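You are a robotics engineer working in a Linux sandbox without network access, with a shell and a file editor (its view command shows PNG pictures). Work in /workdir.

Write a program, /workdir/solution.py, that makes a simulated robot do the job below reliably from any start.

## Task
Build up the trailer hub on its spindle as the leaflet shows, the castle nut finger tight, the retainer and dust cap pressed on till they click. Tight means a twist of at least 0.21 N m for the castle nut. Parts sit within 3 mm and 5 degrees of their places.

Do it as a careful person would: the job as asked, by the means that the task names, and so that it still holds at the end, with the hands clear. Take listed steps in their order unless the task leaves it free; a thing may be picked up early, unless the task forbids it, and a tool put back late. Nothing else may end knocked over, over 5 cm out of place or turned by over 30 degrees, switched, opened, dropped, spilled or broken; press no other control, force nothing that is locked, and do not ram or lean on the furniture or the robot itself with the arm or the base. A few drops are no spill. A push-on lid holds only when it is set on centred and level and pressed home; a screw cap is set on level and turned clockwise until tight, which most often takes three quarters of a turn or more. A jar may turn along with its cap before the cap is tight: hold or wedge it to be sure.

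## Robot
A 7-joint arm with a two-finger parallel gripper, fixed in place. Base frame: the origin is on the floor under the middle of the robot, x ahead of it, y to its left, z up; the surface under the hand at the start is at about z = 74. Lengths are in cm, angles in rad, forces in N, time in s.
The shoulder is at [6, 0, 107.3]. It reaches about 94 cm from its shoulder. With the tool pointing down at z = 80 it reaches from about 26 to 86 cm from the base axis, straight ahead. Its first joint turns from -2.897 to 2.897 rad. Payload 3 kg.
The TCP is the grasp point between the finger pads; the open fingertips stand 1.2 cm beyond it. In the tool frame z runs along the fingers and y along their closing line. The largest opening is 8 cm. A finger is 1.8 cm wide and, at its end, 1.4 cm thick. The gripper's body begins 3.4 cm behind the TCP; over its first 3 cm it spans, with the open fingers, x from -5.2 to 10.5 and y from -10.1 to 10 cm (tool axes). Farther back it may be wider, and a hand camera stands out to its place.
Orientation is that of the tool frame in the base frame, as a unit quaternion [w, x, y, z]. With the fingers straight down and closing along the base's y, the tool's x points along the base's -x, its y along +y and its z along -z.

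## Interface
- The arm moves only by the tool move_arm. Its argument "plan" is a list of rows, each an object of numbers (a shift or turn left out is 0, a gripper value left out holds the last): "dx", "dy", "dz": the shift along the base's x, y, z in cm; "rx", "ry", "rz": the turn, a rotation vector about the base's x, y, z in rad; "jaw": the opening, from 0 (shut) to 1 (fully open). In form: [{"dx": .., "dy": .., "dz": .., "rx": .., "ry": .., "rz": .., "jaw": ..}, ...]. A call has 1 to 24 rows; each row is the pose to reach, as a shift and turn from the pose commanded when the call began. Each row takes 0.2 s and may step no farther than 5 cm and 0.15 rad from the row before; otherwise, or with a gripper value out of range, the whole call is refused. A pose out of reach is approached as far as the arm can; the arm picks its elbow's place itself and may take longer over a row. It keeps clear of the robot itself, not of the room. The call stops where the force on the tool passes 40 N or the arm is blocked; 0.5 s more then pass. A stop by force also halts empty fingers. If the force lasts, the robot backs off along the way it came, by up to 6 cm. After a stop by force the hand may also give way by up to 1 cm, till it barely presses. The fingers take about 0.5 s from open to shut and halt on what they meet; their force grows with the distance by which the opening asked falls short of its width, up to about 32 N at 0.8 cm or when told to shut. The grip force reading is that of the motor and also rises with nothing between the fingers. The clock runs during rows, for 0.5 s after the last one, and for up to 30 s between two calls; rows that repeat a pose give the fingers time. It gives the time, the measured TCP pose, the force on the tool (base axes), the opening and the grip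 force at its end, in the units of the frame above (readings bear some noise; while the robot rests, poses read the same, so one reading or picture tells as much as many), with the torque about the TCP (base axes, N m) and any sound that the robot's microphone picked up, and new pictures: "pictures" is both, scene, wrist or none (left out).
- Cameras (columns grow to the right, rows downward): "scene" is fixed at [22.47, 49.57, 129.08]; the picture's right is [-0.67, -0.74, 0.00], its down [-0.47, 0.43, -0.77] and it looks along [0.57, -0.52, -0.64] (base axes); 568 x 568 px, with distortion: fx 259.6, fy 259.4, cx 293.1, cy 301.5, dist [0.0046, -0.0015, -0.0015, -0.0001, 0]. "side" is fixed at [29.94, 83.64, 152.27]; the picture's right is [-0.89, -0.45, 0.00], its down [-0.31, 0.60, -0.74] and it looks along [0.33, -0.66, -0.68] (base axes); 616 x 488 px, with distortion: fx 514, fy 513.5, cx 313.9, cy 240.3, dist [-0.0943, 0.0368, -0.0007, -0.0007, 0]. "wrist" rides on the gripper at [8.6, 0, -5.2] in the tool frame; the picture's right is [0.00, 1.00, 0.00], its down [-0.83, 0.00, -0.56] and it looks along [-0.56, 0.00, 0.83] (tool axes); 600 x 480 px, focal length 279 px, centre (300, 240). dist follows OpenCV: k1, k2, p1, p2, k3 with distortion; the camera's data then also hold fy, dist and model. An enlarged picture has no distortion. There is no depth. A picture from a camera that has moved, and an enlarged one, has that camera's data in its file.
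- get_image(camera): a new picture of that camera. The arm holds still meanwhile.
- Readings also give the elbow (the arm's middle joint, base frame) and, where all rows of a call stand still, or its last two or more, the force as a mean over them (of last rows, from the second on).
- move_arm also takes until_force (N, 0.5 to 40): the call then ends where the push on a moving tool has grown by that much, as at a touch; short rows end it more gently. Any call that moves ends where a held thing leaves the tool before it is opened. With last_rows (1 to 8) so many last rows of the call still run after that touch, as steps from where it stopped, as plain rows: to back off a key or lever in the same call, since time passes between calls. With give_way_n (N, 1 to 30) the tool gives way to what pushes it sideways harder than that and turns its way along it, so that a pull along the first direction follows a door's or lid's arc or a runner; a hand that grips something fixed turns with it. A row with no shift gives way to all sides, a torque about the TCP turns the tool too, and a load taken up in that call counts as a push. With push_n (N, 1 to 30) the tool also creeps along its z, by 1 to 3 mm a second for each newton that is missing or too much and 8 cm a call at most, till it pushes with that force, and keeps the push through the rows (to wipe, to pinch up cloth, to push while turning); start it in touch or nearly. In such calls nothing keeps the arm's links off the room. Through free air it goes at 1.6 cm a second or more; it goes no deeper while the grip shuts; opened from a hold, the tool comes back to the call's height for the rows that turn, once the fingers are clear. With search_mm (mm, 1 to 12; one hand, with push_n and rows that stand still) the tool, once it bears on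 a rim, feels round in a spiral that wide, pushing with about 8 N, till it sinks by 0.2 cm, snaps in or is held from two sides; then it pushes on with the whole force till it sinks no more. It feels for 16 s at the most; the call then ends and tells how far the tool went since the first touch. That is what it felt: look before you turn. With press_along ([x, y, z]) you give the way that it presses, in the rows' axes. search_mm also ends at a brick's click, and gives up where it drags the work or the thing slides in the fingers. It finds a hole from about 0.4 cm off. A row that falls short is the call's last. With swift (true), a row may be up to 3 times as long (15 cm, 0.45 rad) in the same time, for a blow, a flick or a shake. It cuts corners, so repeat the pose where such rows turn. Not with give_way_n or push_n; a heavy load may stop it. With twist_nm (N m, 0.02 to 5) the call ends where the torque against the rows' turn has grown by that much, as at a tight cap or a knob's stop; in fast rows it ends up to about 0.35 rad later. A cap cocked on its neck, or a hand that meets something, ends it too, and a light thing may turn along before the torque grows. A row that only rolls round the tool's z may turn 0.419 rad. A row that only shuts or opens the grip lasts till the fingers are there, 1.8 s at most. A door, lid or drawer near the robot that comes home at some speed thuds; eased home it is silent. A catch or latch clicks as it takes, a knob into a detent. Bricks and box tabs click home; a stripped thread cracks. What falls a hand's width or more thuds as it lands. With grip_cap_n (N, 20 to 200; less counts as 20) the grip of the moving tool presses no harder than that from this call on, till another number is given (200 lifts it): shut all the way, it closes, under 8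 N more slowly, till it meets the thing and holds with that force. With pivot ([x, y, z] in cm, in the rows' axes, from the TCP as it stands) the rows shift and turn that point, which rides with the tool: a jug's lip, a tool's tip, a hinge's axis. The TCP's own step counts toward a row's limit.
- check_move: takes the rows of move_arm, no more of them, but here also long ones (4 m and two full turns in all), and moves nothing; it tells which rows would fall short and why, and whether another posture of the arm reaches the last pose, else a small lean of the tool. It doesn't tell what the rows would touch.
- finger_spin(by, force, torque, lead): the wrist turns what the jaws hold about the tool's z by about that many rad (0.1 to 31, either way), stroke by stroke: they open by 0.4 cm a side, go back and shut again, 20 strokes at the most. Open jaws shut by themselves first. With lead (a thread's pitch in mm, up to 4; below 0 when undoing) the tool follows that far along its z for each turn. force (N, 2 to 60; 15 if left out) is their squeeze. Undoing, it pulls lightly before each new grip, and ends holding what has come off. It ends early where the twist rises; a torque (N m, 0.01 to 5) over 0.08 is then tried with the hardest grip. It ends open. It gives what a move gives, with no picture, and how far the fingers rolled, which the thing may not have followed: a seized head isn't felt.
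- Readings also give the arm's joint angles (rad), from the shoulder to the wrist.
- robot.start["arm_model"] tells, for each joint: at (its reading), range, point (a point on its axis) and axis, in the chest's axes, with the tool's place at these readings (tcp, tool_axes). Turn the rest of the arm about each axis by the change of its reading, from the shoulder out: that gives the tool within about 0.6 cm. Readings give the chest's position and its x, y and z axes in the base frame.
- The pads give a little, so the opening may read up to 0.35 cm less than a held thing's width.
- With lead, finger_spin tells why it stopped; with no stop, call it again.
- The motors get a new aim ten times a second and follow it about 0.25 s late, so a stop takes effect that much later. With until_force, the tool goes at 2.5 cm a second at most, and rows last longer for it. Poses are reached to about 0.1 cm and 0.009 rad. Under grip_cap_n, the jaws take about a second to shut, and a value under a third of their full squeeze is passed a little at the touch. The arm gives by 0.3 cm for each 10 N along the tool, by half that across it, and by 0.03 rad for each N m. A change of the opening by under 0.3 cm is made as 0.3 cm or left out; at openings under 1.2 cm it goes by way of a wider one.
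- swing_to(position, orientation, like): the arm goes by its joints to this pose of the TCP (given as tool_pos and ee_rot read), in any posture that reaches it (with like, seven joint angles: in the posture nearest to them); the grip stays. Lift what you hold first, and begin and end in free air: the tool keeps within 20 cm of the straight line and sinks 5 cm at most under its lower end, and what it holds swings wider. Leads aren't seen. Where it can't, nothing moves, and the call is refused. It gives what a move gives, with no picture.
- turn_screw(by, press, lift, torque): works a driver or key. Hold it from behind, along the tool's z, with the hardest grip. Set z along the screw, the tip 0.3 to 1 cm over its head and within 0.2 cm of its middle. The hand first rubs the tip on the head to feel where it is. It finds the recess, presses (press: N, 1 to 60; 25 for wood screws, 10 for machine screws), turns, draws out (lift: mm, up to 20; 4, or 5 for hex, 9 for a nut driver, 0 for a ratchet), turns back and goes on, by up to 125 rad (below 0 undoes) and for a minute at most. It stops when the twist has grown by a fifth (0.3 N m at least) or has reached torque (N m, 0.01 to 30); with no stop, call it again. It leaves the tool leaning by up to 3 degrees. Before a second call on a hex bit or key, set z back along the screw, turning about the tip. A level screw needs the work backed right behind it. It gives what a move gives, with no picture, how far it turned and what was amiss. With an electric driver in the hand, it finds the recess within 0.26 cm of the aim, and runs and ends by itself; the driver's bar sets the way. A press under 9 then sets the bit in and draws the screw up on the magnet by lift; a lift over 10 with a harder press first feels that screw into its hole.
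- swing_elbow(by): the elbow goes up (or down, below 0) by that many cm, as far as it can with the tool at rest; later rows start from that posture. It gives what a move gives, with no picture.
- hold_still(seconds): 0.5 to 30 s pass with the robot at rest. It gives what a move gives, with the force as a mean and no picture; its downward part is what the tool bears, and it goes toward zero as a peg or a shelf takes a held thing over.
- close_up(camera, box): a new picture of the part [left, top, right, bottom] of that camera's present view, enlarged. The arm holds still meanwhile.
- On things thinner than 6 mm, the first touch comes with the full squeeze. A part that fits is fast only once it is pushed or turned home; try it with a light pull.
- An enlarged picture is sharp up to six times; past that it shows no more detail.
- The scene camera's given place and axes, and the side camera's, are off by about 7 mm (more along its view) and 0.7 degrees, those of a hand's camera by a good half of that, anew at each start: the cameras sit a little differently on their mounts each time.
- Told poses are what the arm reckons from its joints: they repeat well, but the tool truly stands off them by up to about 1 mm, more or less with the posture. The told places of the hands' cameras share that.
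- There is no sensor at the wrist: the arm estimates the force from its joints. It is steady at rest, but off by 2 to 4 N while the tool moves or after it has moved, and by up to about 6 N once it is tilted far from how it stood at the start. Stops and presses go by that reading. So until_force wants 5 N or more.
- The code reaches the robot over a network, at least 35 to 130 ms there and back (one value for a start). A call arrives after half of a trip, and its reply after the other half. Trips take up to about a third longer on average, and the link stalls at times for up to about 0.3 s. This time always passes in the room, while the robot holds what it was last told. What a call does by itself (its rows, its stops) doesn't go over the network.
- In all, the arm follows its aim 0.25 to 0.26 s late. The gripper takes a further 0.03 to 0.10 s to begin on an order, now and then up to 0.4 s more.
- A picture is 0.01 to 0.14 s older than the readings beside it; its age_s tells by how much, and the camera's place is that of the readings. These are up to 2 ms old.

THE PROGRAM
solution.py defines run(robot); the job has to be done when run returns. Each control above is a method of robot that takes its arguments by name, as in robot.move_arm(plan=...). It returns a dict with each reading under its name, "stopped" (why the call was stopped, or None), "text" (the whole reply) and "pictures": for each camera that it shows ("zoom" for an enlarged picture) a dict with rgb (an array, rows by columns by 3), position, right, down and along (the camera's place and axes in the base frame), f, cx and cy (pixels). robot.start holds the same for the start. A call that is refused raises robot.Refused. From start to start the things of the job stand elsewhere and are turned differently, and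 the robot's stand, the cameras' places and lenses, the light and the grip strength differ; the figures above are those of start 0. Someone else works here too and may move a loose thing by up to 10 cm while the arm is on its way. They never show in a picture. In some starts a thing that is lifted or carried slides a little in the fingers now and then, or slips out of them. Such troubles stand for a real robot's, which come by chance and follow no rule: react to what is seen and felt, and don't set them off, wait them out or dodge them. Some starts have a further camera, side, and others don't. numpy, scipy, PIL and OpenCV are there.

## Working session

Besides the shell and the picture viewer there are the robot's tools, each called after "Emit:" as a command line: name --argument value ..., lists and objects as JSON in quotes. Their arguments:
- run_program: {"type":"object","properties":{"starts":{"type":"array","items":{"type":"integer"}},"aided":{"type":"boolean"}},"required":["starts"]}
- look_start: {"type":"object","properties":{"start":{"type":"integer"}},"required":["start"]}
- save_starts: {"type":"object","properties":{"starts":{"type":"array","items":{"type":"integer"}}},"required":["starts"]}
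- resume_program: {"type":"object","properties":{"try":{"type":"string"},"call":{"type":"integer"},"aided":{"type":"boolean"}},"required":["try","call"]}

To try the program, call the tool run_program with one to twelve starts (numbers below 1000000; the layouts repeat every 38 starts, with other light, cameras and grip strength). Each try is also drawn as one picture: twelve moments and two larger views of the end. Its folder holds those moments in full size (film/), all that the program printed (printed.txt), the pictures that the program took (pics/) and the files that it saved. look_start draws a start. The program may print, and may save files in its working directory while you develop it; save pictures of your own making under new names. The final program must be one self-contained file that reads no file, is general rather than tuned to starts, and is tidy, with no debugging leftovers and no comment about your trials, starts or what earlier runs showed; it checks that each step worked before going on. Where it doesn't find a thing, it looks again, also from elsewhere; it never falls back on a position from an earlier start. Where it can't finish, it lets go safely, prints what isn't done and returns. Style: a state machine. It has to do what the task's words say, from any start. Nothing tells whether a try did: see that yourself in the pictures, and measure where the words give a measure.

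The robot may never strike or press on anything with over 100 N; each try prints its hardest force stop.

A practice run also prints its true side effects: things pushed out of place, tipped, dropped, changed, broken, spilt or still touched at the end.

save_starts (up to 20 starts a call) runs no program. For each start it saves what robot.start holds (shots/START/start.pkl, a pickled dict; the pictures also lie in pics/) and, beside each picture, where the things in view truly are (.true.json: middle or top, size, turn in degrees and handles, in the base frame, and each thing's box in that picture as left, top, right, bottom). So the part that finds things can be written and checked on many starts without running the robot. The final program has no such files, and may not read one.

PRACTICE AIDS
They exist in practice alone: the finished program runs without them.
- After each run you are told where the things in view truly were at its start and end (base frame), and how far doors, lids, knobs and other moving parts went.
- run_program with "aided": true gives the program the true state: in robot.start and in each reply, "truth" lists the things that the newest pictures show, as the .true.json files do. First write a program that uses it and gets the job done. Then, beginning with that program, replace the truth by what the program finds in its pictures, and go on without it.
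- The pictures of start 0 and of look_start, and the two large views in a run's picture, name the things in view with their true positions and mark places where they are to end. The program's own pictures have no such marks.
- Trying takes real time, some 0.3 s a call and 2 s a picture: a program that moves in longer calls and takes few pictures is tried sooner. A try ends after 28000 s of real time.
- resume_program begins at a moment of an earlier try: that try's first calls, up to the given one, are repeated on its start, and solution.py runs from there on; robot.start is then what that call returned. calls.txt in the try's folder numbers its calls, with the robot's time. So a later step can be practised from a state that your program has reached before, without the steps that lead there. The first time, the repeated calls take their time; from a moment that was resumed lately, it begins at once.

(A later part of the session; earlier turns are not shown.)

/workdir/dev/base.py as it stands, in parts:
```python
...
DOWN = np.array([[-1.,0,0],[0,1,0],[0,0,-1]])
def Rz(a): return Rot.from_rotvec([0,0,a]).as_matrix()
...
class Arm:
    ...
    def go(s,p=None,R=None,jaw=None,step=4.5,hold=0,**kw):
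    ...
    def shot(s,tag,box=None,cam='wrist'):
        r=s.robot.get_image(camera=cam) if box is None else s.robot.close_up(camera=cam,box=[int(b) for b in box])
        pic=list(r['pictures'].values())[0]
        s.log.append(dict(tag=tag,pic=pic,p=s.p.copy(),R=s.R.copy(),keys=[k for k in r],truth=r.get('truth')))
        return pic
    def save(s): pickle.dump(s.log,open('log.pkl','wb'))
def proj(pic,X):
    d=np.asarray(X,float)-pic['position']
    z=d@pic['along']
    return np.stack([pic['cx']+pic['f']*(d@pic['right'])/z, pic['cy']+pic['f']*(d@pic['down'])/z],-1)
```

```bash
cd /workdir; cat > dev/mont.py <<'EOF'
import pickle,sys,numpy as np
from PIL import Image, ImageDraw
def mont(ims,cols,out,labels=None,scale=1):
    h=max(i.shape[0] for i in ims); w=max(i.shape[1] for i in ims)
    rows=(len(ims)+cols-1)//cols
    M=Image.new('RGB',(cols*w,rows*h))
    d=ImageDraw.Draw(M)
    for k,i in enumerate(ims):
        M.paste(Image.fromarray(np.ascontiguousarray(i)),((k%cols)*w,(k//cols)*h))
        if labels: d.text(((k%cols)*w+4,(k//cols)*h+4),str(labels[k]),fill=(255,255,0))
    if scale!=1: M=M.resize((int(M.width*scale),int(M.height*scale)),Image.LANCZOS)
    M.save(out)
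EOF
cat > /tmp/a.py <<'EOF'
import sys; sys.path.insert(0,'dev')
from mont import *
L=pickle.load(open('runs/003_start0/log.pkl','rb'))
print(L[0]['keys'],L[1]['keys'])
mont([l['pic']['rgb'][::-1,::-1] for l in L[:6]],3,'/tmp/m1.png')
z=[l for l in L[6:] if l['tag'].endswith('z')]
mont([l['pic']['rgb'][::-1,::-1] for l in z],3,'/tmp/m2.png',[l['tag'] for l in z])
for l in L: print(l['tag'],{k:v for k,v in l['pic'].items() if k!='rgb'})
EOF
python3 /tmp/a.py | head -8
```

```text
['stopped', 'text', 'taken', 'truth', 'pictures'] ['stopped', 'text', '2.00 times; it has an f, cx and cy of its own', 'truth', 'pictures']
leaf {'position': array([56.36, 27.5 , 98.79]), 'right': array([-0.2509,  0.968 , -0.0012]), 'down': array([0.5665, 0.1478, 0.8107]), 'along': array([ 0.785 ,  0.2027, -0.5855]), 'f': 279.0, 'cx': 300.0, 'cy': 240.0, 'age_s': 0.017}
leafz {'position': array([56.37, 27.49, 98.78]), 'right': array([-2.511e-01,  9.679e-01, -7.000e-04]), 'down': array([0.5651, 0.1471, 0.8118]), 'along': array([ 0.7859,  0.2034, -0.584 ]), 'f': 558.0, 'cx': 300.0, 'cy': 180.0, 'age_s': 0.017}
leafz {'position': array([56.37, 27.5 , 98.79]), 'right': array([-2.508e-01,  9.681e-01, -3.000e-04]), 'down': array([0.5648, 0.1465, 0.8121]), 'along': array([ 0.7862,  0.2035, -0.5835]), 'f': 1116.1, 'cx': 520.0, 'cy': 280.0, 'age_s': 0.016}
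leafz {'position': array([56.37, 27.49, 98.79]), 'right': array([-2.506e-01,  9.681e-01, -2.000e-04]), 'down': array([0.5646, 0.1463, 0.8123]), 'along': array([ 0.7864,  0.2034, -0.5833]), 'f': 1116.1, 'cx': 80.0, 'cy': 280.0, 'age_s': 0.016}
leafz {'position': array([56.37, 27.48, 98.79]), 'right': array([-2.505e-01,  9.682e-01, -2.000e-04]), 'down': array([0.5644, 0.1461, 0.8125]), 'along': array([ 0.7866,  0.2034, -0.583 ]), 'f': 1116.1, 'cx': 520.0, 'cy': -80.0, 'age_s': 0.036}
leafz {'position': array([56.37, 27.48, 98.8 ]), 'right': array([-2.504e-01,  9.682e-01, -1.000e-04]), 'down': array([0.5643, 0.146 , 0.8125]), 'along': array([ 0.7867,  0.2034, -0.5829]), 'f': 1116.1, 'cx': 80.0, 'cy': -80.0, 'age_s': 0.026}
grease seal {'position': array([54.6 , 32.45, 97.09]), 'right': array([-0.5561,  0.8311,  0.0039]), 'down': array([0.6886, 0.4582, 0.5621]), 'along': array([ 0.4653,  0.3153, -0.827 ]), 'f': 279.0, 'cx': 300.0, 'cy': 240.0, 'age_s': 0.015}
```

View /tmp/m1.png

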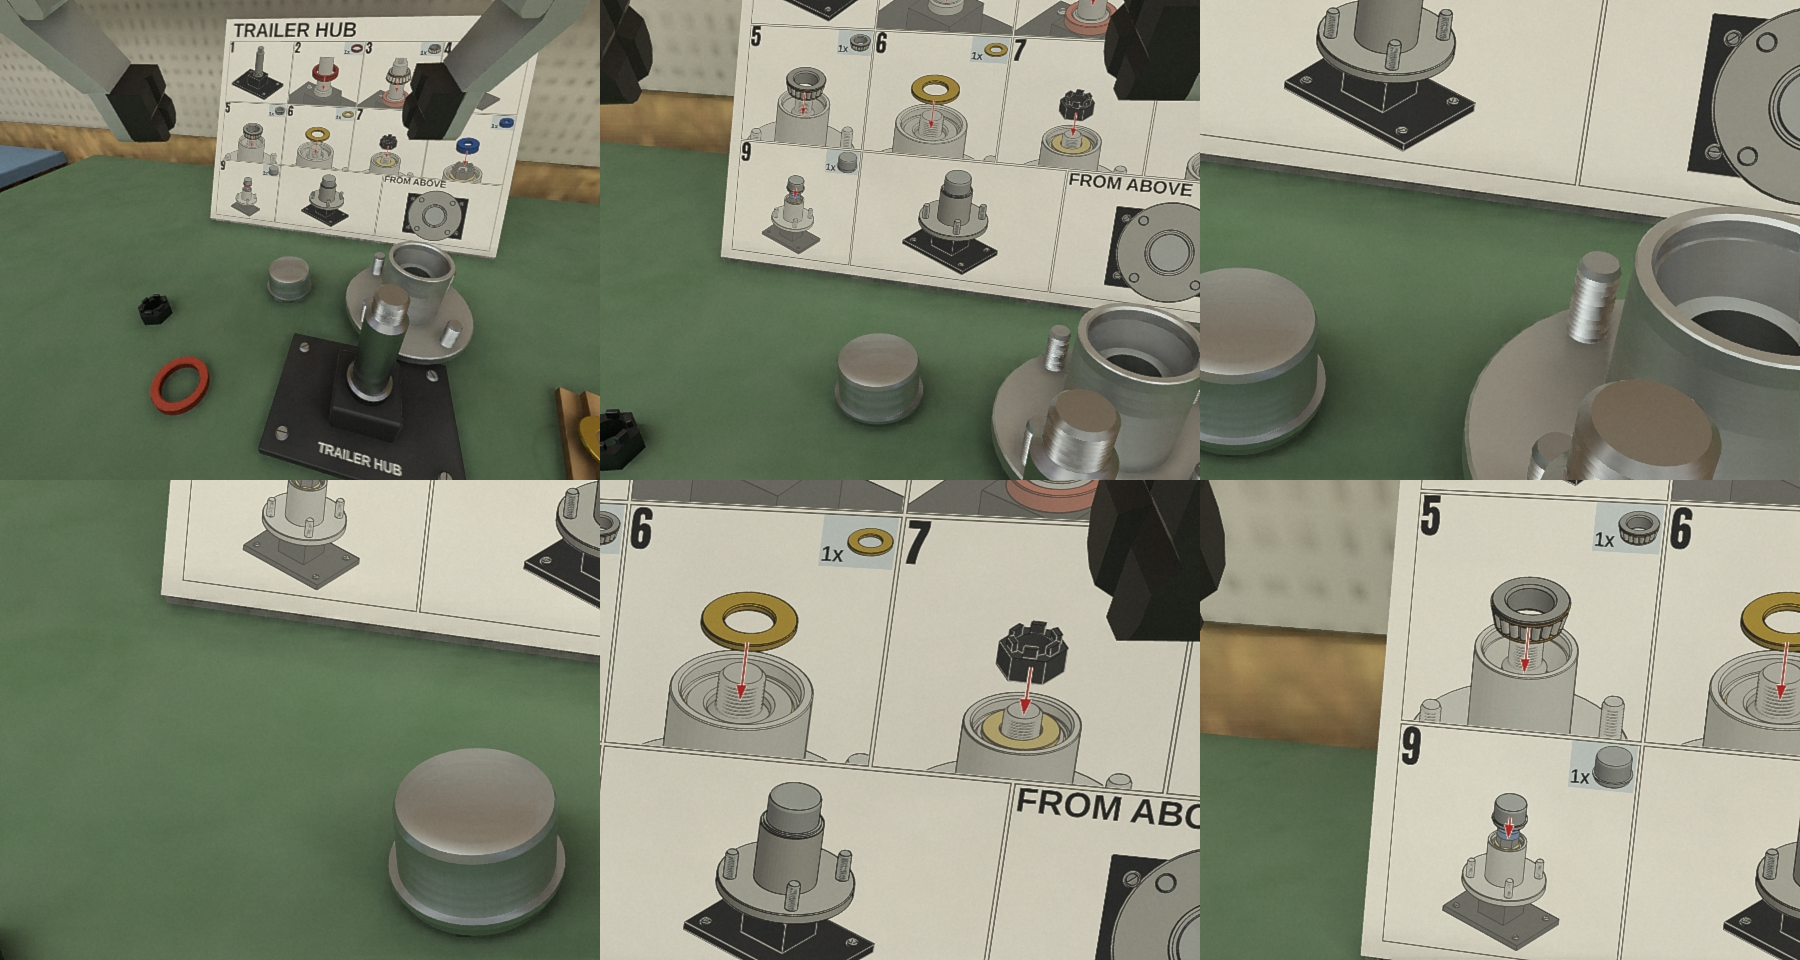

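View /tmp/m2.png

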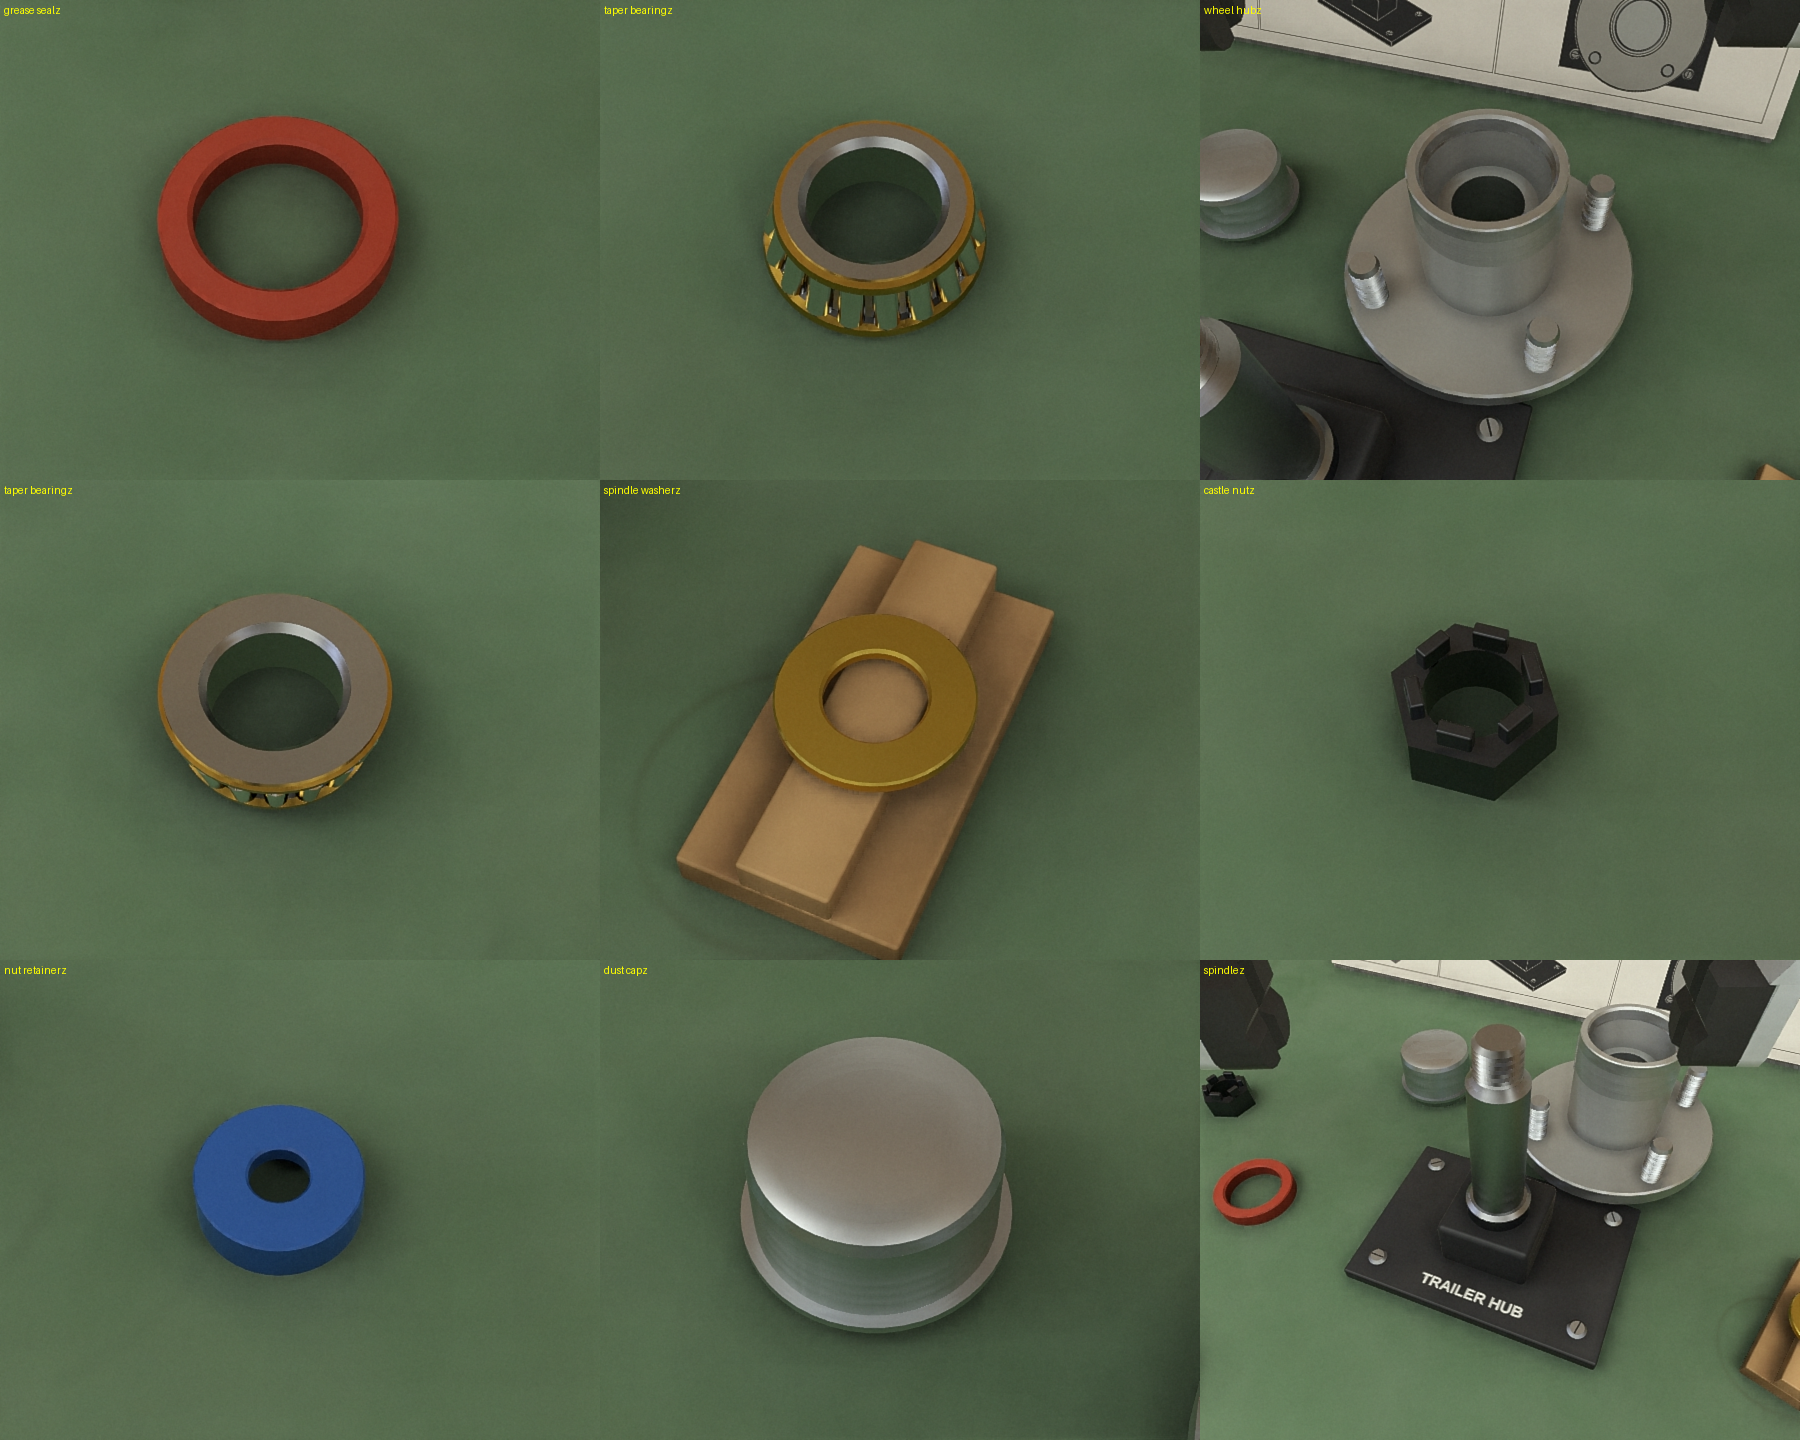

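```bash
cd /workdir; cat dev/base.py > solution.py; cat >> solution.py <<'EOF'
def run(robot):
    a=Arm(robot)
    r=a.go([70,30,108],Rz(0.0)@Rot.from_rotvec([0,-0.45,0]).as_matrix()@DOWN,hold=2)
    pic=a.shot('leaf')
    for X in [[100,38,94],[100,22,94],[98,22,88]]:
        uv=proj(pic,X); s=50
        a.shot('leafz',[uv[0]-s*1.25,uv[1]-s,uv[0]+s*1.25,uv[1]+s])
    S=np.array([67,25,74.])
    base=np.arctan2(S[1],S[0]-6)
    for yaw,tilt,h,back in [(0,0,99,4),(1.2,0,99,4),(2.4,0,99,4),(-1.2,0,99,4),(-2.2,0,99,4),(0,0.45,98,-6),(0,-0.5,88,14),(0,-0.8,80,12),(0,0,93,0)]:
        R=Rz(base+yaw)@Rot.from_rotvec([0,-tilt if False else tilt,0]).as_matrix()@DOWN
        d=np.array([np.cos(base+yaw),np.sin(base+yaw),0])
        if yaw==-1.2: a.go(None,Rz(base)@DOWN)
        if h<90: a.go(S+[0,0,25]-back*d,R)
        if back==0: a.go(a.cp*[1,1,0]+[0,0,99])
        r=a.go(S+[0,0,h-74]-back*d,R,hold=3)
        print(yaw,tilt,r['stopped'],a.p,a.cp,r['joint angles'])
        pic=a.shot('cal')
        for c,size in [(S+[0,0,1],11),(S+[0,0,12],3.5)]:
            uv=proj(pic,c); z=(c-pic['position'])@pic['along']
            s=max(40,size*0.8*279/z)
            try: a.shot('calz',[max(0,uv[0]-s*1.25),max(0,uv[1]-s),min(600,uv[0]+s*1.25),min(480,uv[1]+s)])
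            except robot.Refused as e: print(e)
    a.save()
EOF
```

```text
(no output)
```

Emit:
run_program --starts '[0]'

```text
start 0: the program ran to its end; ended at 40 s after 45 calls; force stops 0; side effects: none; picture: runs/004_start0/film.png
truly, at the start (base frame, cm): grease seal middle [65.9, 40.1, 74.4], turned -76.0 degrees; taper bearing middle [54.8, 38.3, 74.7], turned -135.0 degrees; wheel hub middle [78.3, 21.4, 78.0], turned 174.0 degrees; taper bearing middle [53.0, 20.4, 74.8], turned 64.0 degrees; spindle washer middle [68.8, 8.2, 75.7], turned 73.0 degrees; castle nut middle [72.2, 47.2, 74.9], turned 79.0 degrees; nut retainer middle [51.6, 10.5, 74.5], turned 12.0 degrees; dust cap middle [79.3, 34.3, 75.6], turned 13.0 degrees
truly, at the end (base frame, cm): grease seal middle [65.9, 40.1, 74.4], turned -76.0 degrees; taper bearing middle [54.8, 38.3, 74.7], turned -135.0 degrees; wheel hub middle [78.3, 21.4, 78.0], turned 174.0 degrees; taper bearing middle [53.0, 20.4, 74.8], turned 64.0 degrees; spindle washer middle [68.8, 8.2, 75.7], turned 73.0 degrees; castle nut middle [72.2, 47.2, 74.9], turned 79.0 degrees; nut retainer middle [51.6, 10.5, 74.5], turned 12.0 degrees; dust cap middle [79.3, 34.3, 75.6], turned 13.0 degrees; washer rest middle [68.8, 8.2, 74.8], turned -17.0 degrees; leaflet middle [100.6, 30.0, 87.3], turned -90.0 degrees
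0 0 None [63.25 23.51 98.98] [63.29877945 23.48310633 99.        ] [0.169, 0.3, 0.239, 1.895, -0.087, 0.956, 0.059]
1.2 0 None [67.05 21.02 99.02] [67.07263822 21.00065959 99.        ] [0.007, 0.394, 0.365, 1.775, -0.168, 1.005, -1.152]
2.4 0 None [70.72 23.61 98.95] [70.7538626  23.61850965 99.        ] [-0.077, 0.567, 0.531, 1.56, -0.311, 1.101, -2.26]
-1.2 0 None [64.25 27.85 98.99] [64.24502984 27.90002404 99.        ] [0.442, 0.367, 0.005, 1.785, -0.005, 0.984, 1.257]
-2.2 0 None [67.98 28.91 99.02] [67.95176935 28.88511713 99.        ] [0.871, 0.548, -0.532, 1.59, 0.304, 1.087, 2.072]
0 0.45 None [71.52 27.6  98.18] [72.55183083 27.2753405  98.        ] [0.408, 1.073, -0.101, 0.572, 0.157, 1.881, 0.393]
0 -0.5 None [53.04 19.99 88.14] [54.04572806 19.69087216 88.        ] [0.846, 0.25, -0.293, 2.354, 2.059, 0.052, -1.471]
0 -0.8 None [54.87 20.68 80.24] [55.89633834 20.44931899 80.        ] [1.002, 0.501, -0.543, 2.344, 2.854, 0.538, -2.21]
0 0 None [65.97 25.24 93.15] [67. 25. 93.] [0.96, 0.527, -0.639, 1.843, 0.515, 0.857, 0.07]
```

```bash
cd /workdir; cat > /tmp/a.py <<'EOF'
import sys; sys.path.insert(0,'dev')
from mont import *
L=pickle.load(open('runs/004_start0/log.pkl','rb'))
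mont([l['pic']['rgb'][::-1,::-1] for l in L[:4]],2,'/tmp/m1.png')
idx=[4,5,6,7,8,9,22,23,24,25,26,27]
mont([L[i]['pic']['rgb'][::-1,::-1] for i in idx],3,'/tmp/m2.png',idx)
print(len(L))
EOF
python3 /tmp/a.py | head -8
```

```text
31
```

View /tmp/m1.png

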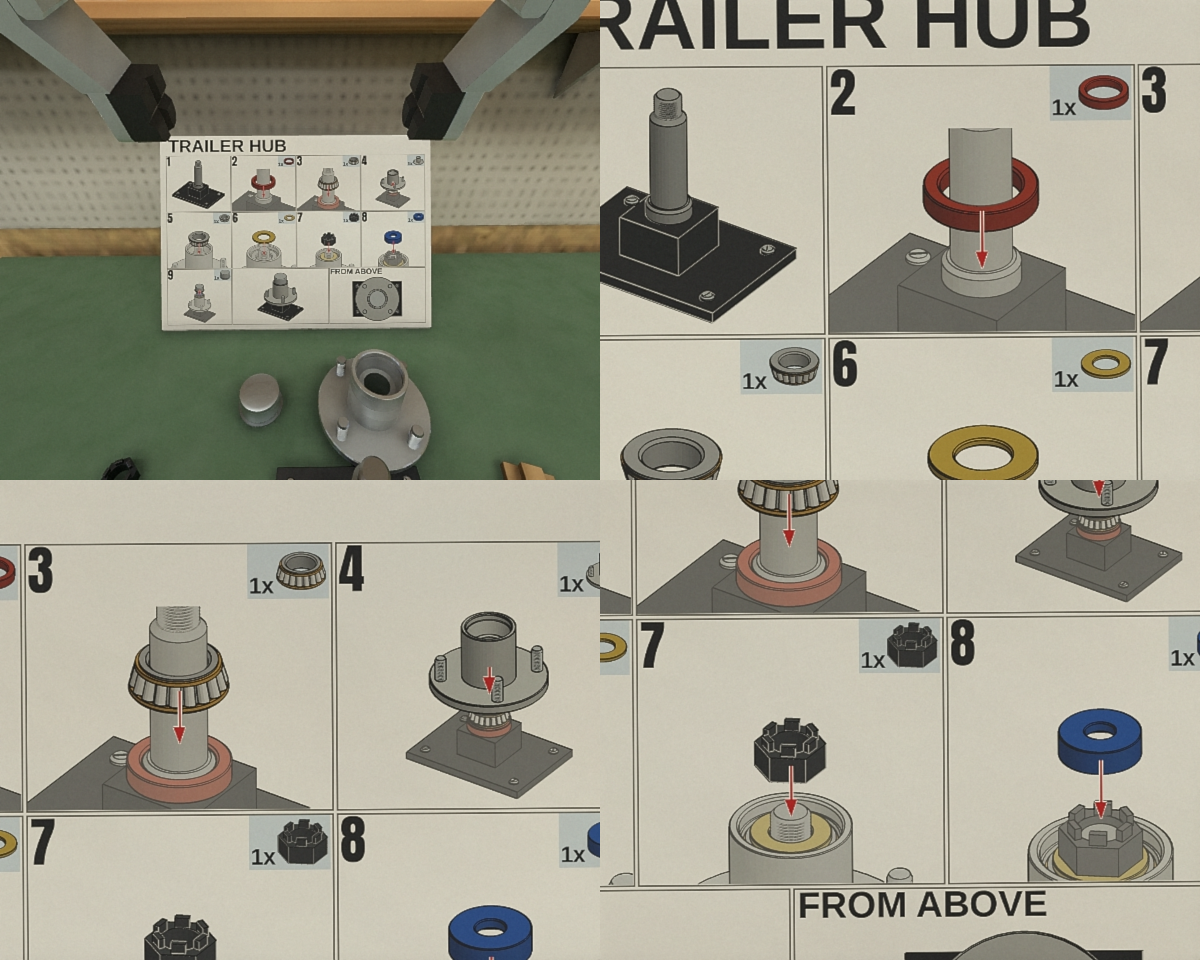

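View /tmp/m2.png

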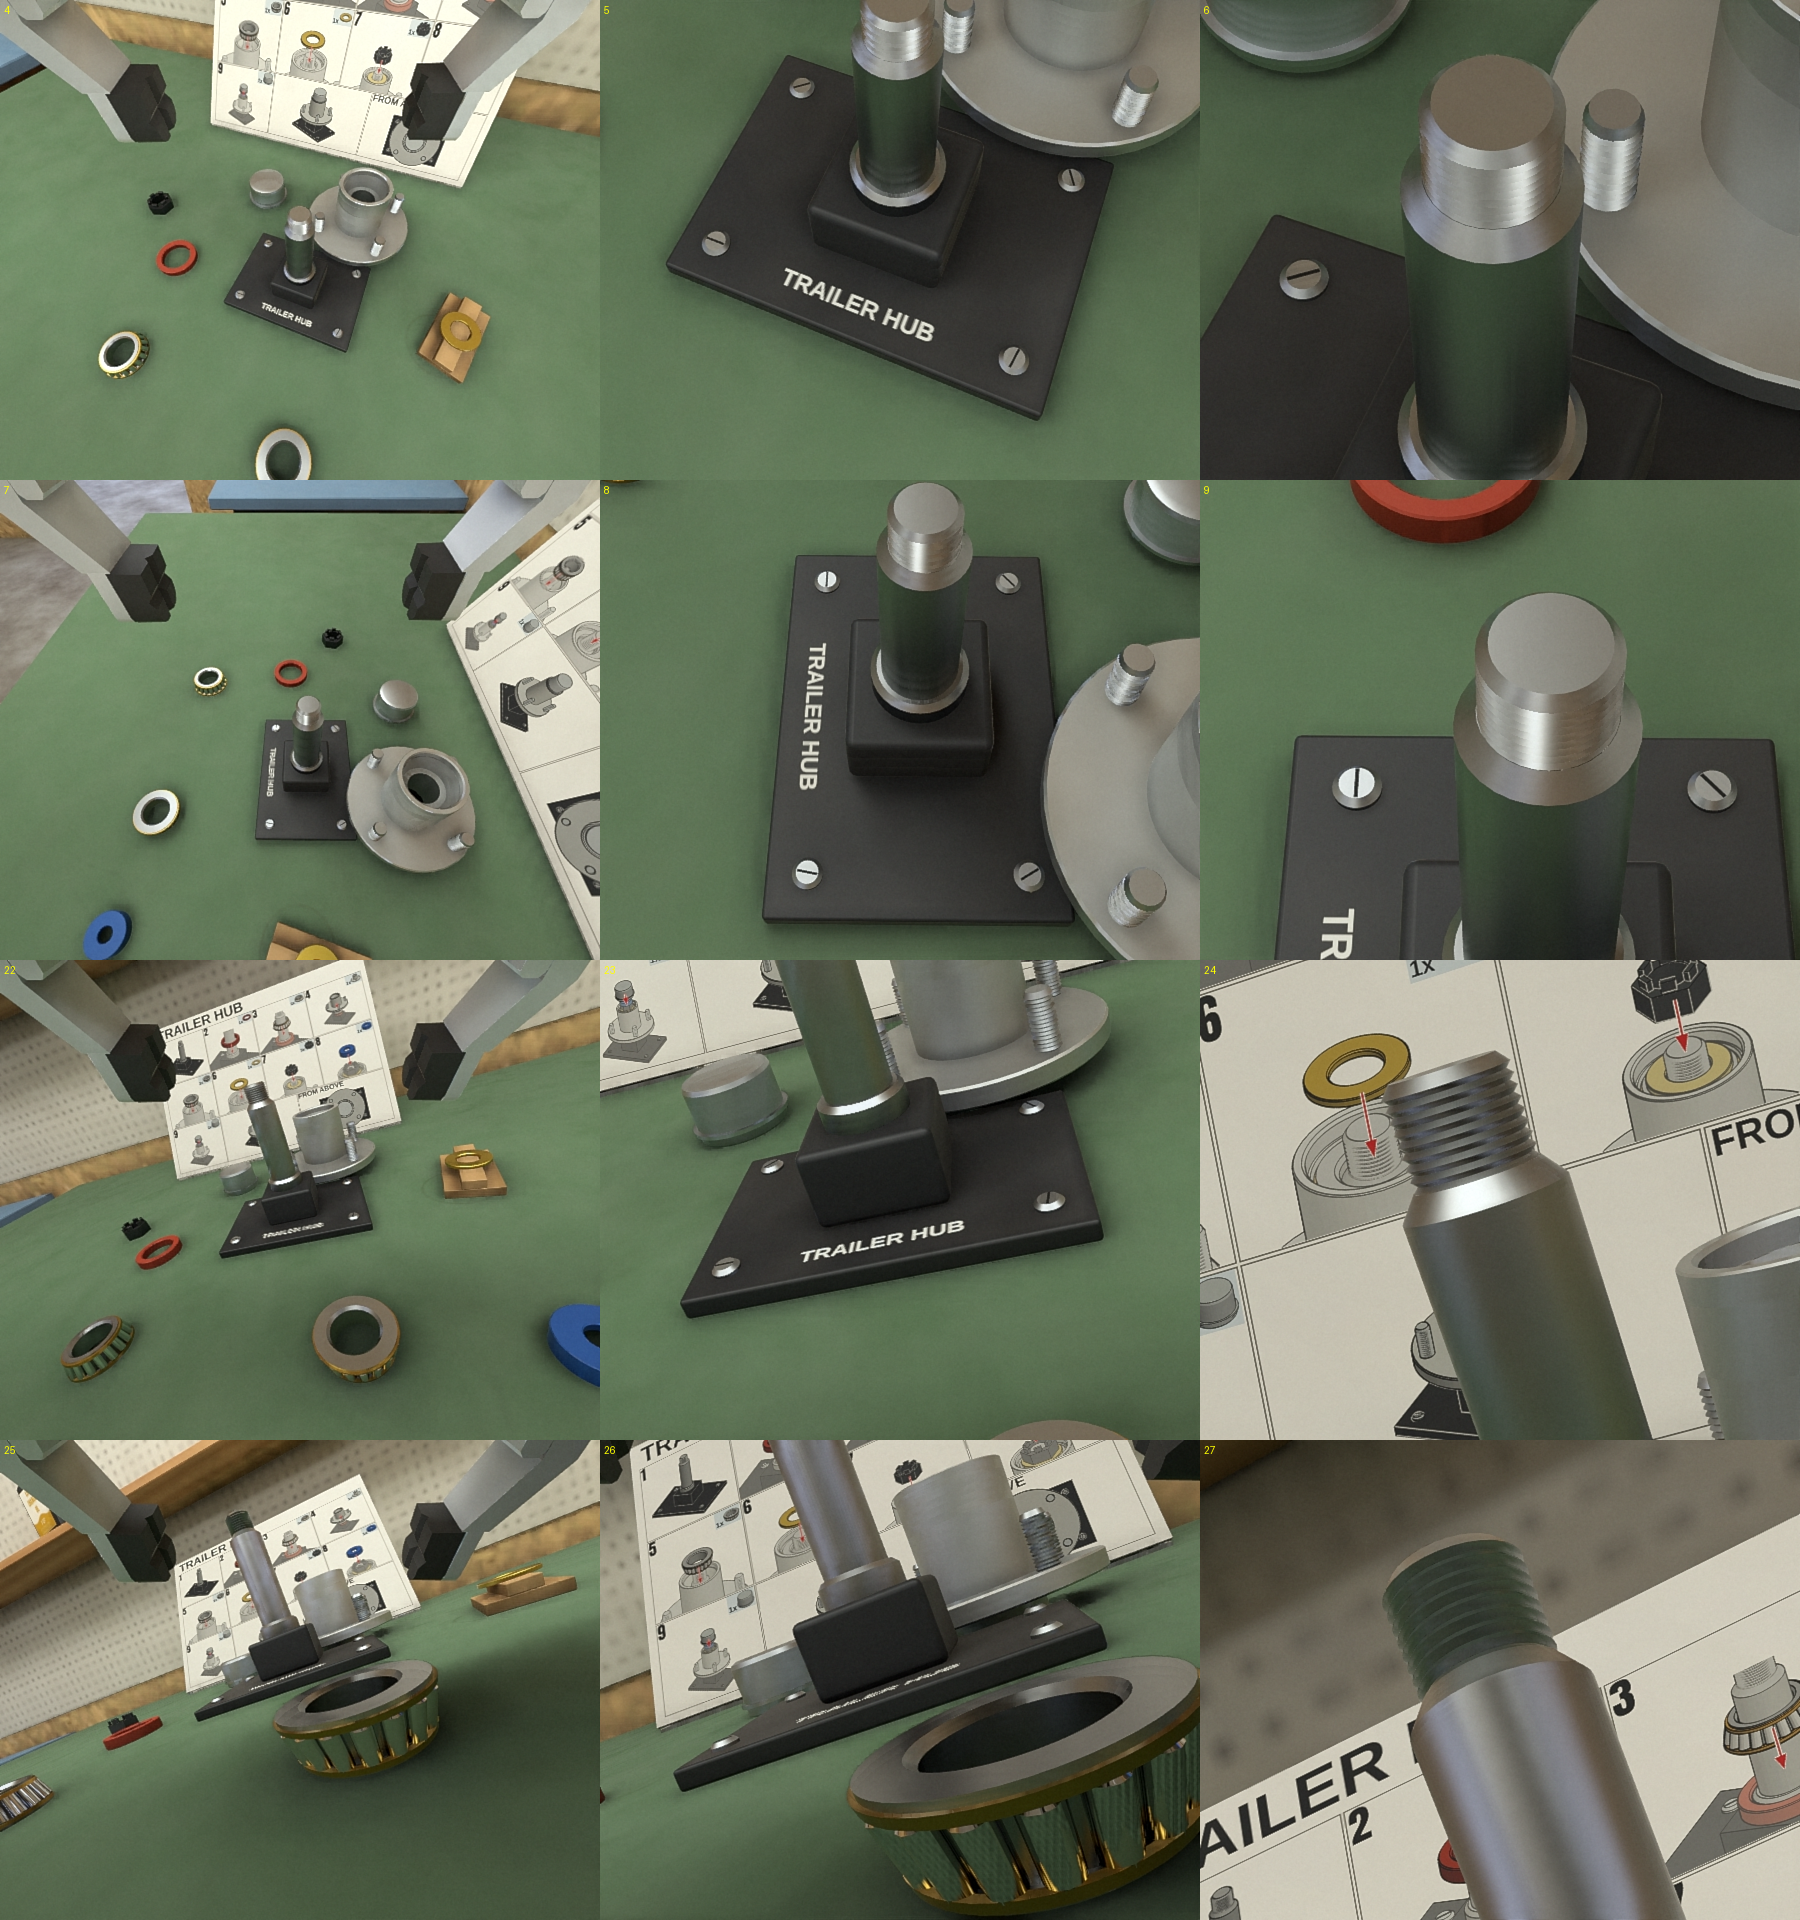

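```bash
cd /workdir; cat > dev/geo.py <<'EOF'
import numpy as np, cv2, pickle
from scipy.spatial.transform import Rotation as Rot
from scipy.optimize import least_squares
from scipy.ndimage import map_coordinates, gaussian_filter
class View:
    def __init__(s,pic,blur=1.0):
        s.pic=pic; s.rgb=pic['rgb']; s.f=pic['f']; s.c=np.array([pic['cx'],pic['cy']])
        A=np.array([pic['right'],pic['down'],pic['along']],float).T
        u,_,vt=np.linalg.svd(A); s.A=u@vt; s.o=np.array(pic['position'],float)
        s.img=cv2.GaussianBlur(np.sqrt(s.rgb.astype(np.float32)/255),(0,0),blur)
    def pose(s,cal):
        return s.o+s.A@cal[:3], s.A@Rot.from_rotvec(cal[3:6]).as_matrix()
    def proj(s,X,cal=np.zeros(6)):
        o,A=s.pose(cal); d=(np.asarray(X,float)-o)@A
        return s.c-0.5+s.f*d[...,:2]/d[...,2:]
    def ray(s,uv,cal=np.zeros(6)):
        o,A=s.pose(cal); uv=np.asarray(uv,float)
        d=np.concatenate([(uv-s.c+0.5)/s.f,np.ones(uv.shape[:-1]+(1,))],-1)@A.T
        return o,d
    def onz(s,uv,z,cal=np.zeros(6)):
        o,d=s.ray(uv,cal); return o+d*((z-o[2])/d[...,2:])
    def edges(s,uv,n,w):
        t=np.arange(-w-1,w+1.01,0.5)
        P=(uv[:,None]+t[None,:,None]*n[:,None]).astype(np.float32)
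        I=cv2.remap(s.img,P[...,0],P[...,1],cv2.INTER_LINEAR,borderMode=cv2.BORDER_REPLICATE)
        g=np.linalg.norm(I[:,2:]-I[:,:-2],axis=2); t=t[1:-1]
        pk=(g[:,1:-1]>=g[:,:-2])&(g[:,1:-1]>=g[:,2:])
        sc=np.where(pk,g[:,1:-1]*np.exp(-0.5*(t[1:-1]/(0.7*w))**2),0)
        k=sc.argmax(1)+1; i=np.arange(len(uv))
        a,b,c=g[i,k-1],g[i,k],g[i,k+1]
        off=t[k]+0.25*(a-c)/np.minimum(a-2*b+c,-1e-6)
        h,wd=s.rgb.shape[:2]
        ok=(sc.max(1)>0.008)&(uv[:,0]>3)&(uv[:,1]>3)&(uv[:,0]<wd-4)&(uv[:,1]<h-4)
        return off,b*ok
def tri(views,uvs,cal=np.zeros(6)):
    M=np.zeros((3,3)); b=np.zeros(3)
    for v,uv in zip(views,uvs):
        o,d=v.ray(uv,cal); d/=np.linalg.norm(d); P=np.eye(3)-np.outer(d,d); M+=P; b+=P@o
    return np.linalg.solve(M,b)
def circle(c,r,z,n=60):
    a=np.arange(n)*2*np.pi/n
    return np.c_[c[0]+r*np.cos(a),c[1]+r*np.sin(a),np.full(n,z)], np.c_[-np.sin(a),np.cos(a),0*a]
def draw(v,uv,col=(255,255,0),scale=2,im=None):
    if im is None: im=cv2.resize(v.rgb,None,fx=scale,fy=scale,interpolation=cv2.INTER_CUBIC)
    for p in uv:
        if np.all(np.abs(p)<5000): cv2.circle(im,tuple(np.round(((p+0.5)*scale-0.5)*16).astype(int)),16,col,-1,cv2.LINE_AA,4)
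    return im
EOF
cat > /tmp/a.py <<'EOF'
import sys; sys.path.insert(0,'dev')
from geo import *
L=pickle.load(open('runs/004_start0/log.pkl','rb'))
V=[View(l['pic']) for l in L]
u=lambda x,y:(599-x%600,479-y%480)
print(tri([V[6],V[9]],[u(1492,102),u(1551,641)]))
for a,b in [((801,87),(1008,582)),((1071,180),(1028,876)),((715,243),(826,580)),((1013,360),(807,873)),((787,55),(1039,558)),((667,262),(796,557)),((1039,414),(763,917))]:
    print(tri([V[5],V[8]],[u(*a),u(*b)]))
for l in L[4:]: print(l['tag'],l['pic']['f'],l['pic']['cx'],l['pic']['cy'],l['pic']['position'],l['pic']['along'],l['p'])
EOF
python3 /tmp/a.py
```

```text
[67.74923254 25.23670801 87.62612737]
[71.36627242 30.93321651 75.28560225]
[71.44086458 19.60576015 75.24004819]
[64.06692973 30.80225669 75.42841912]
[64.20399018 19.56970361 75.23920219]
[72.74021686 32.28278048 75.03430024]
[62.7795606  32.00141251 75.3537656 ]
[62.90247032 18.2346426  75.12105427]
cal 279.0 300.0 240.0 [ 55.31  20.23 104.1 ] [ 0.5207  0.2126 -0.8268] [63.25 23.51 98.98]
calz 849.8 301.5 402.9 [ 55.31  20.23 104.1 ] [ 0.5208  0.2125 -0.8268] [63.25 23.51 98.98]
calz 1674.1 306.0 222.0 [ 55.31  20.23 104.1 ] [ 0.5209  0.2125 -0.8268] [63.25 23.51 98.98]
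cal 279.0 300.0 240.0 [ 67.26  12.41 104.19] [-0.0102  0.5597 -0.8286] [67.05 21.02 99.02]
calz 853.0 300.0 403.6 [ 67.26  12.41 104.19] [-0.0101  0.5597 -0.8286] [67.05 21.02 99.02]
calz 1674.1 300.0 222.0 [ 67.26  12.4  104.19] [-0.01    0.5597 -0.8286] [67.05 21.02 99.02]
cal 279.0 300.0 240.0 [ 78.86  20.59 104.08] [-0.5292  0.1954 -0.8257] [70.72 23.61 98.95]
calz 847.6 301.5 404.1 [ 78.86  20.59 104.08] [-0.5292  0.1954 -0.8258] [70.72 23.61 98.95]
calz 1674.1 306.0 222.0 [ 78.85  20.59 104.08] [-0.5291  0.1954 -0.8258] [70.72 23.61 98.95]
cal 279.0 300.0 240.0 [ 58.27  34.09 104.09] [ 0.3935 -0.4056 -0.8251] [64.25 27.85 98.99]
calz 847.6 304.6 407.1 [ 58.27  34.09 104.09] [ 0.3935 -0.4056 -0.8251] [64.25 27.85 98.99]
calz 1674.1 306.0 228.0 [ 58.27  34.09 104.09] [ 0.3935 -0.4056 -0.8251] [64.25 27.85 98.99]
cal 279.0 300.0 240.0 [ 70.09  37.3  104.16] [-0.1332 -0.5451 -0.8277] [67.98 28.91 99.02]
calz 853.0 303.1 400.5 [ 70.09  37.3  104.16] [-0.1331 -0.5451 -0.8277] [67.98 28.91 99.02]
calz 1674.1 312.0 222.0 [ 70.09  37.3  104.16] [-0.1331 -0.5452 -0.8276] [67.98 28.91 99.02]
cal 279.0 300.0 240.0 [ 65.47  28.32 106.1 ] [ 0.2133 -0.0799 -0.9737] [71.52 27.6  98.18]
calz 841.2 325.6 383.2 [ 65.46  28.31 106.14] [ 0.2137 -0.0799 -0.9737] [71.52 27.6  98.18]
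calz 1674.1 444.0 474.0 [ 65.47  28.3  106.14] [ 0.2136 -0.08   -0.9737] [71.52 27.6  98.18]
cal 279.0 300.0 240.0 [43.04 19.07 88.43] [ 0.8802  0.1946 -0.4328] [53.04 19.99 88.14]
calz 765.3 297.3 282.5 [43.04 19.07 88.43] [ 0.8802  0.1946 -0.4328] [53.04 19.99 88.14]
calz 1674.1 78.0 -324.0 [43.04 19.07 88.43] [ 0.8802  0.1946 -0.4328] [53.04 19.99 88.14]
cal 279.0 300.0 240.0 [45.19 19.92 77.65] [ 0.962   0.2257 -0.1537] [54.87 20.68 80.24]
calz 614.3 293.4 220.2 [45.19 19.92 77.66] [ 0.962   0.2257 -0.1537] [54.87 20.68 80.24]
calz 1674.1 -30.0 -636.0 [45.19 19.92 77.66] [ 0.962   0.2257 -0.1537] [54.87 20.68 80.24]
cal 279.0 300.0 240.0 [57.19 24.84 97.98] [ 0.5898  0.0739 -0.8041] [65.97 25.24 93.15]
calz 659.7 355.6 392.5 [57.19 24.84 97.99] [ 0.5899  0.0739 -0.804 ] [65.97 25.24 93.15]
calz 1318.2 382.7 166.8 [57.19 24.84 97.99] [ 0.59    0.0739 -0.804 ] [65.97 25.24 93.15]
```

```bash
cd /workdir; cat > dev/fit1.py <<'EOF'
import sys; sys.path.insert(0,'dev')
from geo import *
from mont import mont
L=pickle.load(open('runs/004_start0/log.pkl','rb'))
V=[View(l['pic']) for l in L]
u=lambda x,y:(599-x%600,479-y%480)
# hand-picked points first
obs=[(6,'t',u(1492,102)),(9,'t',u(1551,641)),(24,'t',u(1447,1066)),
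 (5,0,u(801,87)),(8,0,u(1008,582)),(5,1,u(1071,180)),(8,1,u(1028,876)),(5,2,u(715,243)),(8,2,u(826,580)),(5,3,u(1013,360)),(8,3,u(807,873)),
 (23,0,u(772,1166)),(23,1,u(1031,1106)),(23,2,u(725,1266)),(23,3,u(1050,1199)),(6,0,u(1304,276)),(9,2,u(1357,786)),(9,0,u(1714,788))]
def pts(x):
    c=x[6:8]; R=np.array([[np.cos(x[8]),-np.sin(x[8])],[np.sin(x[8]),np.cos(x[8])]])
    d={'t':np.r_[c,x[9]]}
    for k,(a,b) in enumerate([(1,1),(1,-1),(-1,1),(-1,-1)]): d[k]=np.r_[c+R@[a*x[11],b*x[12]],x[10]]
    return d
def res(x):
    d=pts(x)
    return np.r_[np.concatenate([V[i].proj(d[k],x[:6])-uv for i,k,uv in obs]),x[:3]/0.4,x[3:6]/0.007]
r=least_squares(res,np.r_[np.zeros(6),67.7,25.2,0,87.5,75,3.7,5.7])
np.set_printoptions(precision=4,suppress=True,linewidth=150)
print(r.x,r.fun)
x0=r.x
names=dict(cx=x0[6],cy=x0[7],yaw=x0[8],ztop=x0[9],rtop=0.8,zs=x0[10],sx=x0[11],sy=x0[12],rs=0.35,rs2=0.5,zs2=x0[10]-0.2,
  r2=0.95,z2=x0[9]-0.2,r3=1.27,z3=x0[9]-2.3,r4=1.6,z4=78.6)
keys=list(names)
x=np.r_[x0[:6],list(names.values())]
def model(x,v):
    g=dict(zip(keys,x[6:])); c=np.array([g['cx'],g['cy']]); y=g['yaw']
    R=np.array([[np.cos(y),-np.sin(y)],[np.sin(y),np.cos(y)]])
    out=[]
    def add(c,r,z,n,lim):
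        P,T=circle(c,r,z,n); d=v.o[:2]-[67.7,25.2]; d/=np.linalg.norm(d)
        m=(np.c_[T[:,1],-T[:,0]]@d)>lim
        out.append((P[m],T[m]))
    add(c,g['rtop'],g['ztop'],60,-2); add(c,g['r2'],g['z2'],60,0); add(c,g['r3'],g['z3'],60,0); add(c,g['r4'],g['z4'],60,0)
    for a,b in [(1,1),(1,-1),(-1,1),(-1,-1)]:
        add(c+R@[a*g['sx'],b*g['sy']],g['rs2'],g['zs2'],24,-0.3)
        add(c+R@[a*g['sx'],b*g['sy']],g['rs'],g['zs'],24,-2)
    return np.vstack([o[0] for o in out]),np.vstack([o[1] for o in out])
use=[5,6,8,9,11,12,14,15,17,18,20,21,23,24,29,30]
for w in [14,10,7,5,4,3,2.5,2.5]:
    M=[]
    for i in use:
        v=V[i]; P,T=model(x,v); uv=v.proj(P,x[:6]); t=v.proj(P+0.01*T,x[:6])-uv; n=np.c_[t[:,1],-t[:,0]]; n/=np.linalg.norm(n,axis=1)[:,None]
        off,st=v.edges(uv,n,w); M.append((v,uv+off[:,None]*n,n,(st>0)*1.0))
    def res(x):
        return np.r_[np.concatenate([((v.proj(model(x,v)[0],x[:6])-q)*n).sum(1)*wt for v,q,n,wt in M]),x[:3]/0.4,x[3:6]/0.007]
    r=least_squares(res,x,loss='cauchy',f_scale=max(0.6,w/5)); x=r.x
    print(w,np.median(np.abs(r.fun[r.fun!=0])))
print(x[:6],{k:round(float(a),3) for k,a in zip(keys,x[6:])})
mont([draw(V[i],V[i].proj(model(x,V[i])[0],x[:6]),scale=1)[::-1,::-1] for i in use[::1][:16]],4,'/tmp/m1.png',use,scale=0.8)
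np.save('dev/cal0.npy',x[:6])
EOF
python3 dev/fit1.py
```

```text
[-0.3801 -0.2505  0.6643  0.0009  0.0009 -0.0008 68.0308 25.0535  0.0075 87.1135 74.934   3.5964  5.5876] [ 0.0298  0.4146 -0.3284 -0.2878  0.3093 -0.2023 -0.832   0.424  -0.305  -0.0743 -0.8529  0.7914 -1.1088  0.6267 -0.1306  0.7878 -0.6344 -0.4039
 -1.012  -0.1906  0.7899  0.1999  0.6478  0.9273 -0.7121 -0.8597  0.3208  0.8881  0.6221 -1.3655 -0.017  -1.218   0.6047  0.8229  1.1178 -0.4387
 -0.9503 -0.6264  1.6608  0.1291  0.1315 -0.1073]
14 1.2707685090688663
10 0.9431351877762821
7 0.752120905038596
5 0.6004726747564294
4 0.517088670484359
3 0.46186075539883353
2.5 0.4321154295572004
2.5 0.42924558993355166
[-0.3117 -0.1615  0.5849  0.0039 -0.0034  0.0045] {'cx': 68.054, 'cy': 25.042, 'yaw': 0.002, 'ztop': 87.151, 'rtop': 0.777, 'zs': 74.827, 'sx': 3.596, 'sy': 5.594, 'rs': 0.492, 'rs2': 0.505, 'zs2': 74.858, 'r2': 0.941, 'z2': 86.976, 'r3': 1.25, 'z3': 85.349, 'r4': 1.605, 'z4': 78.543}
```

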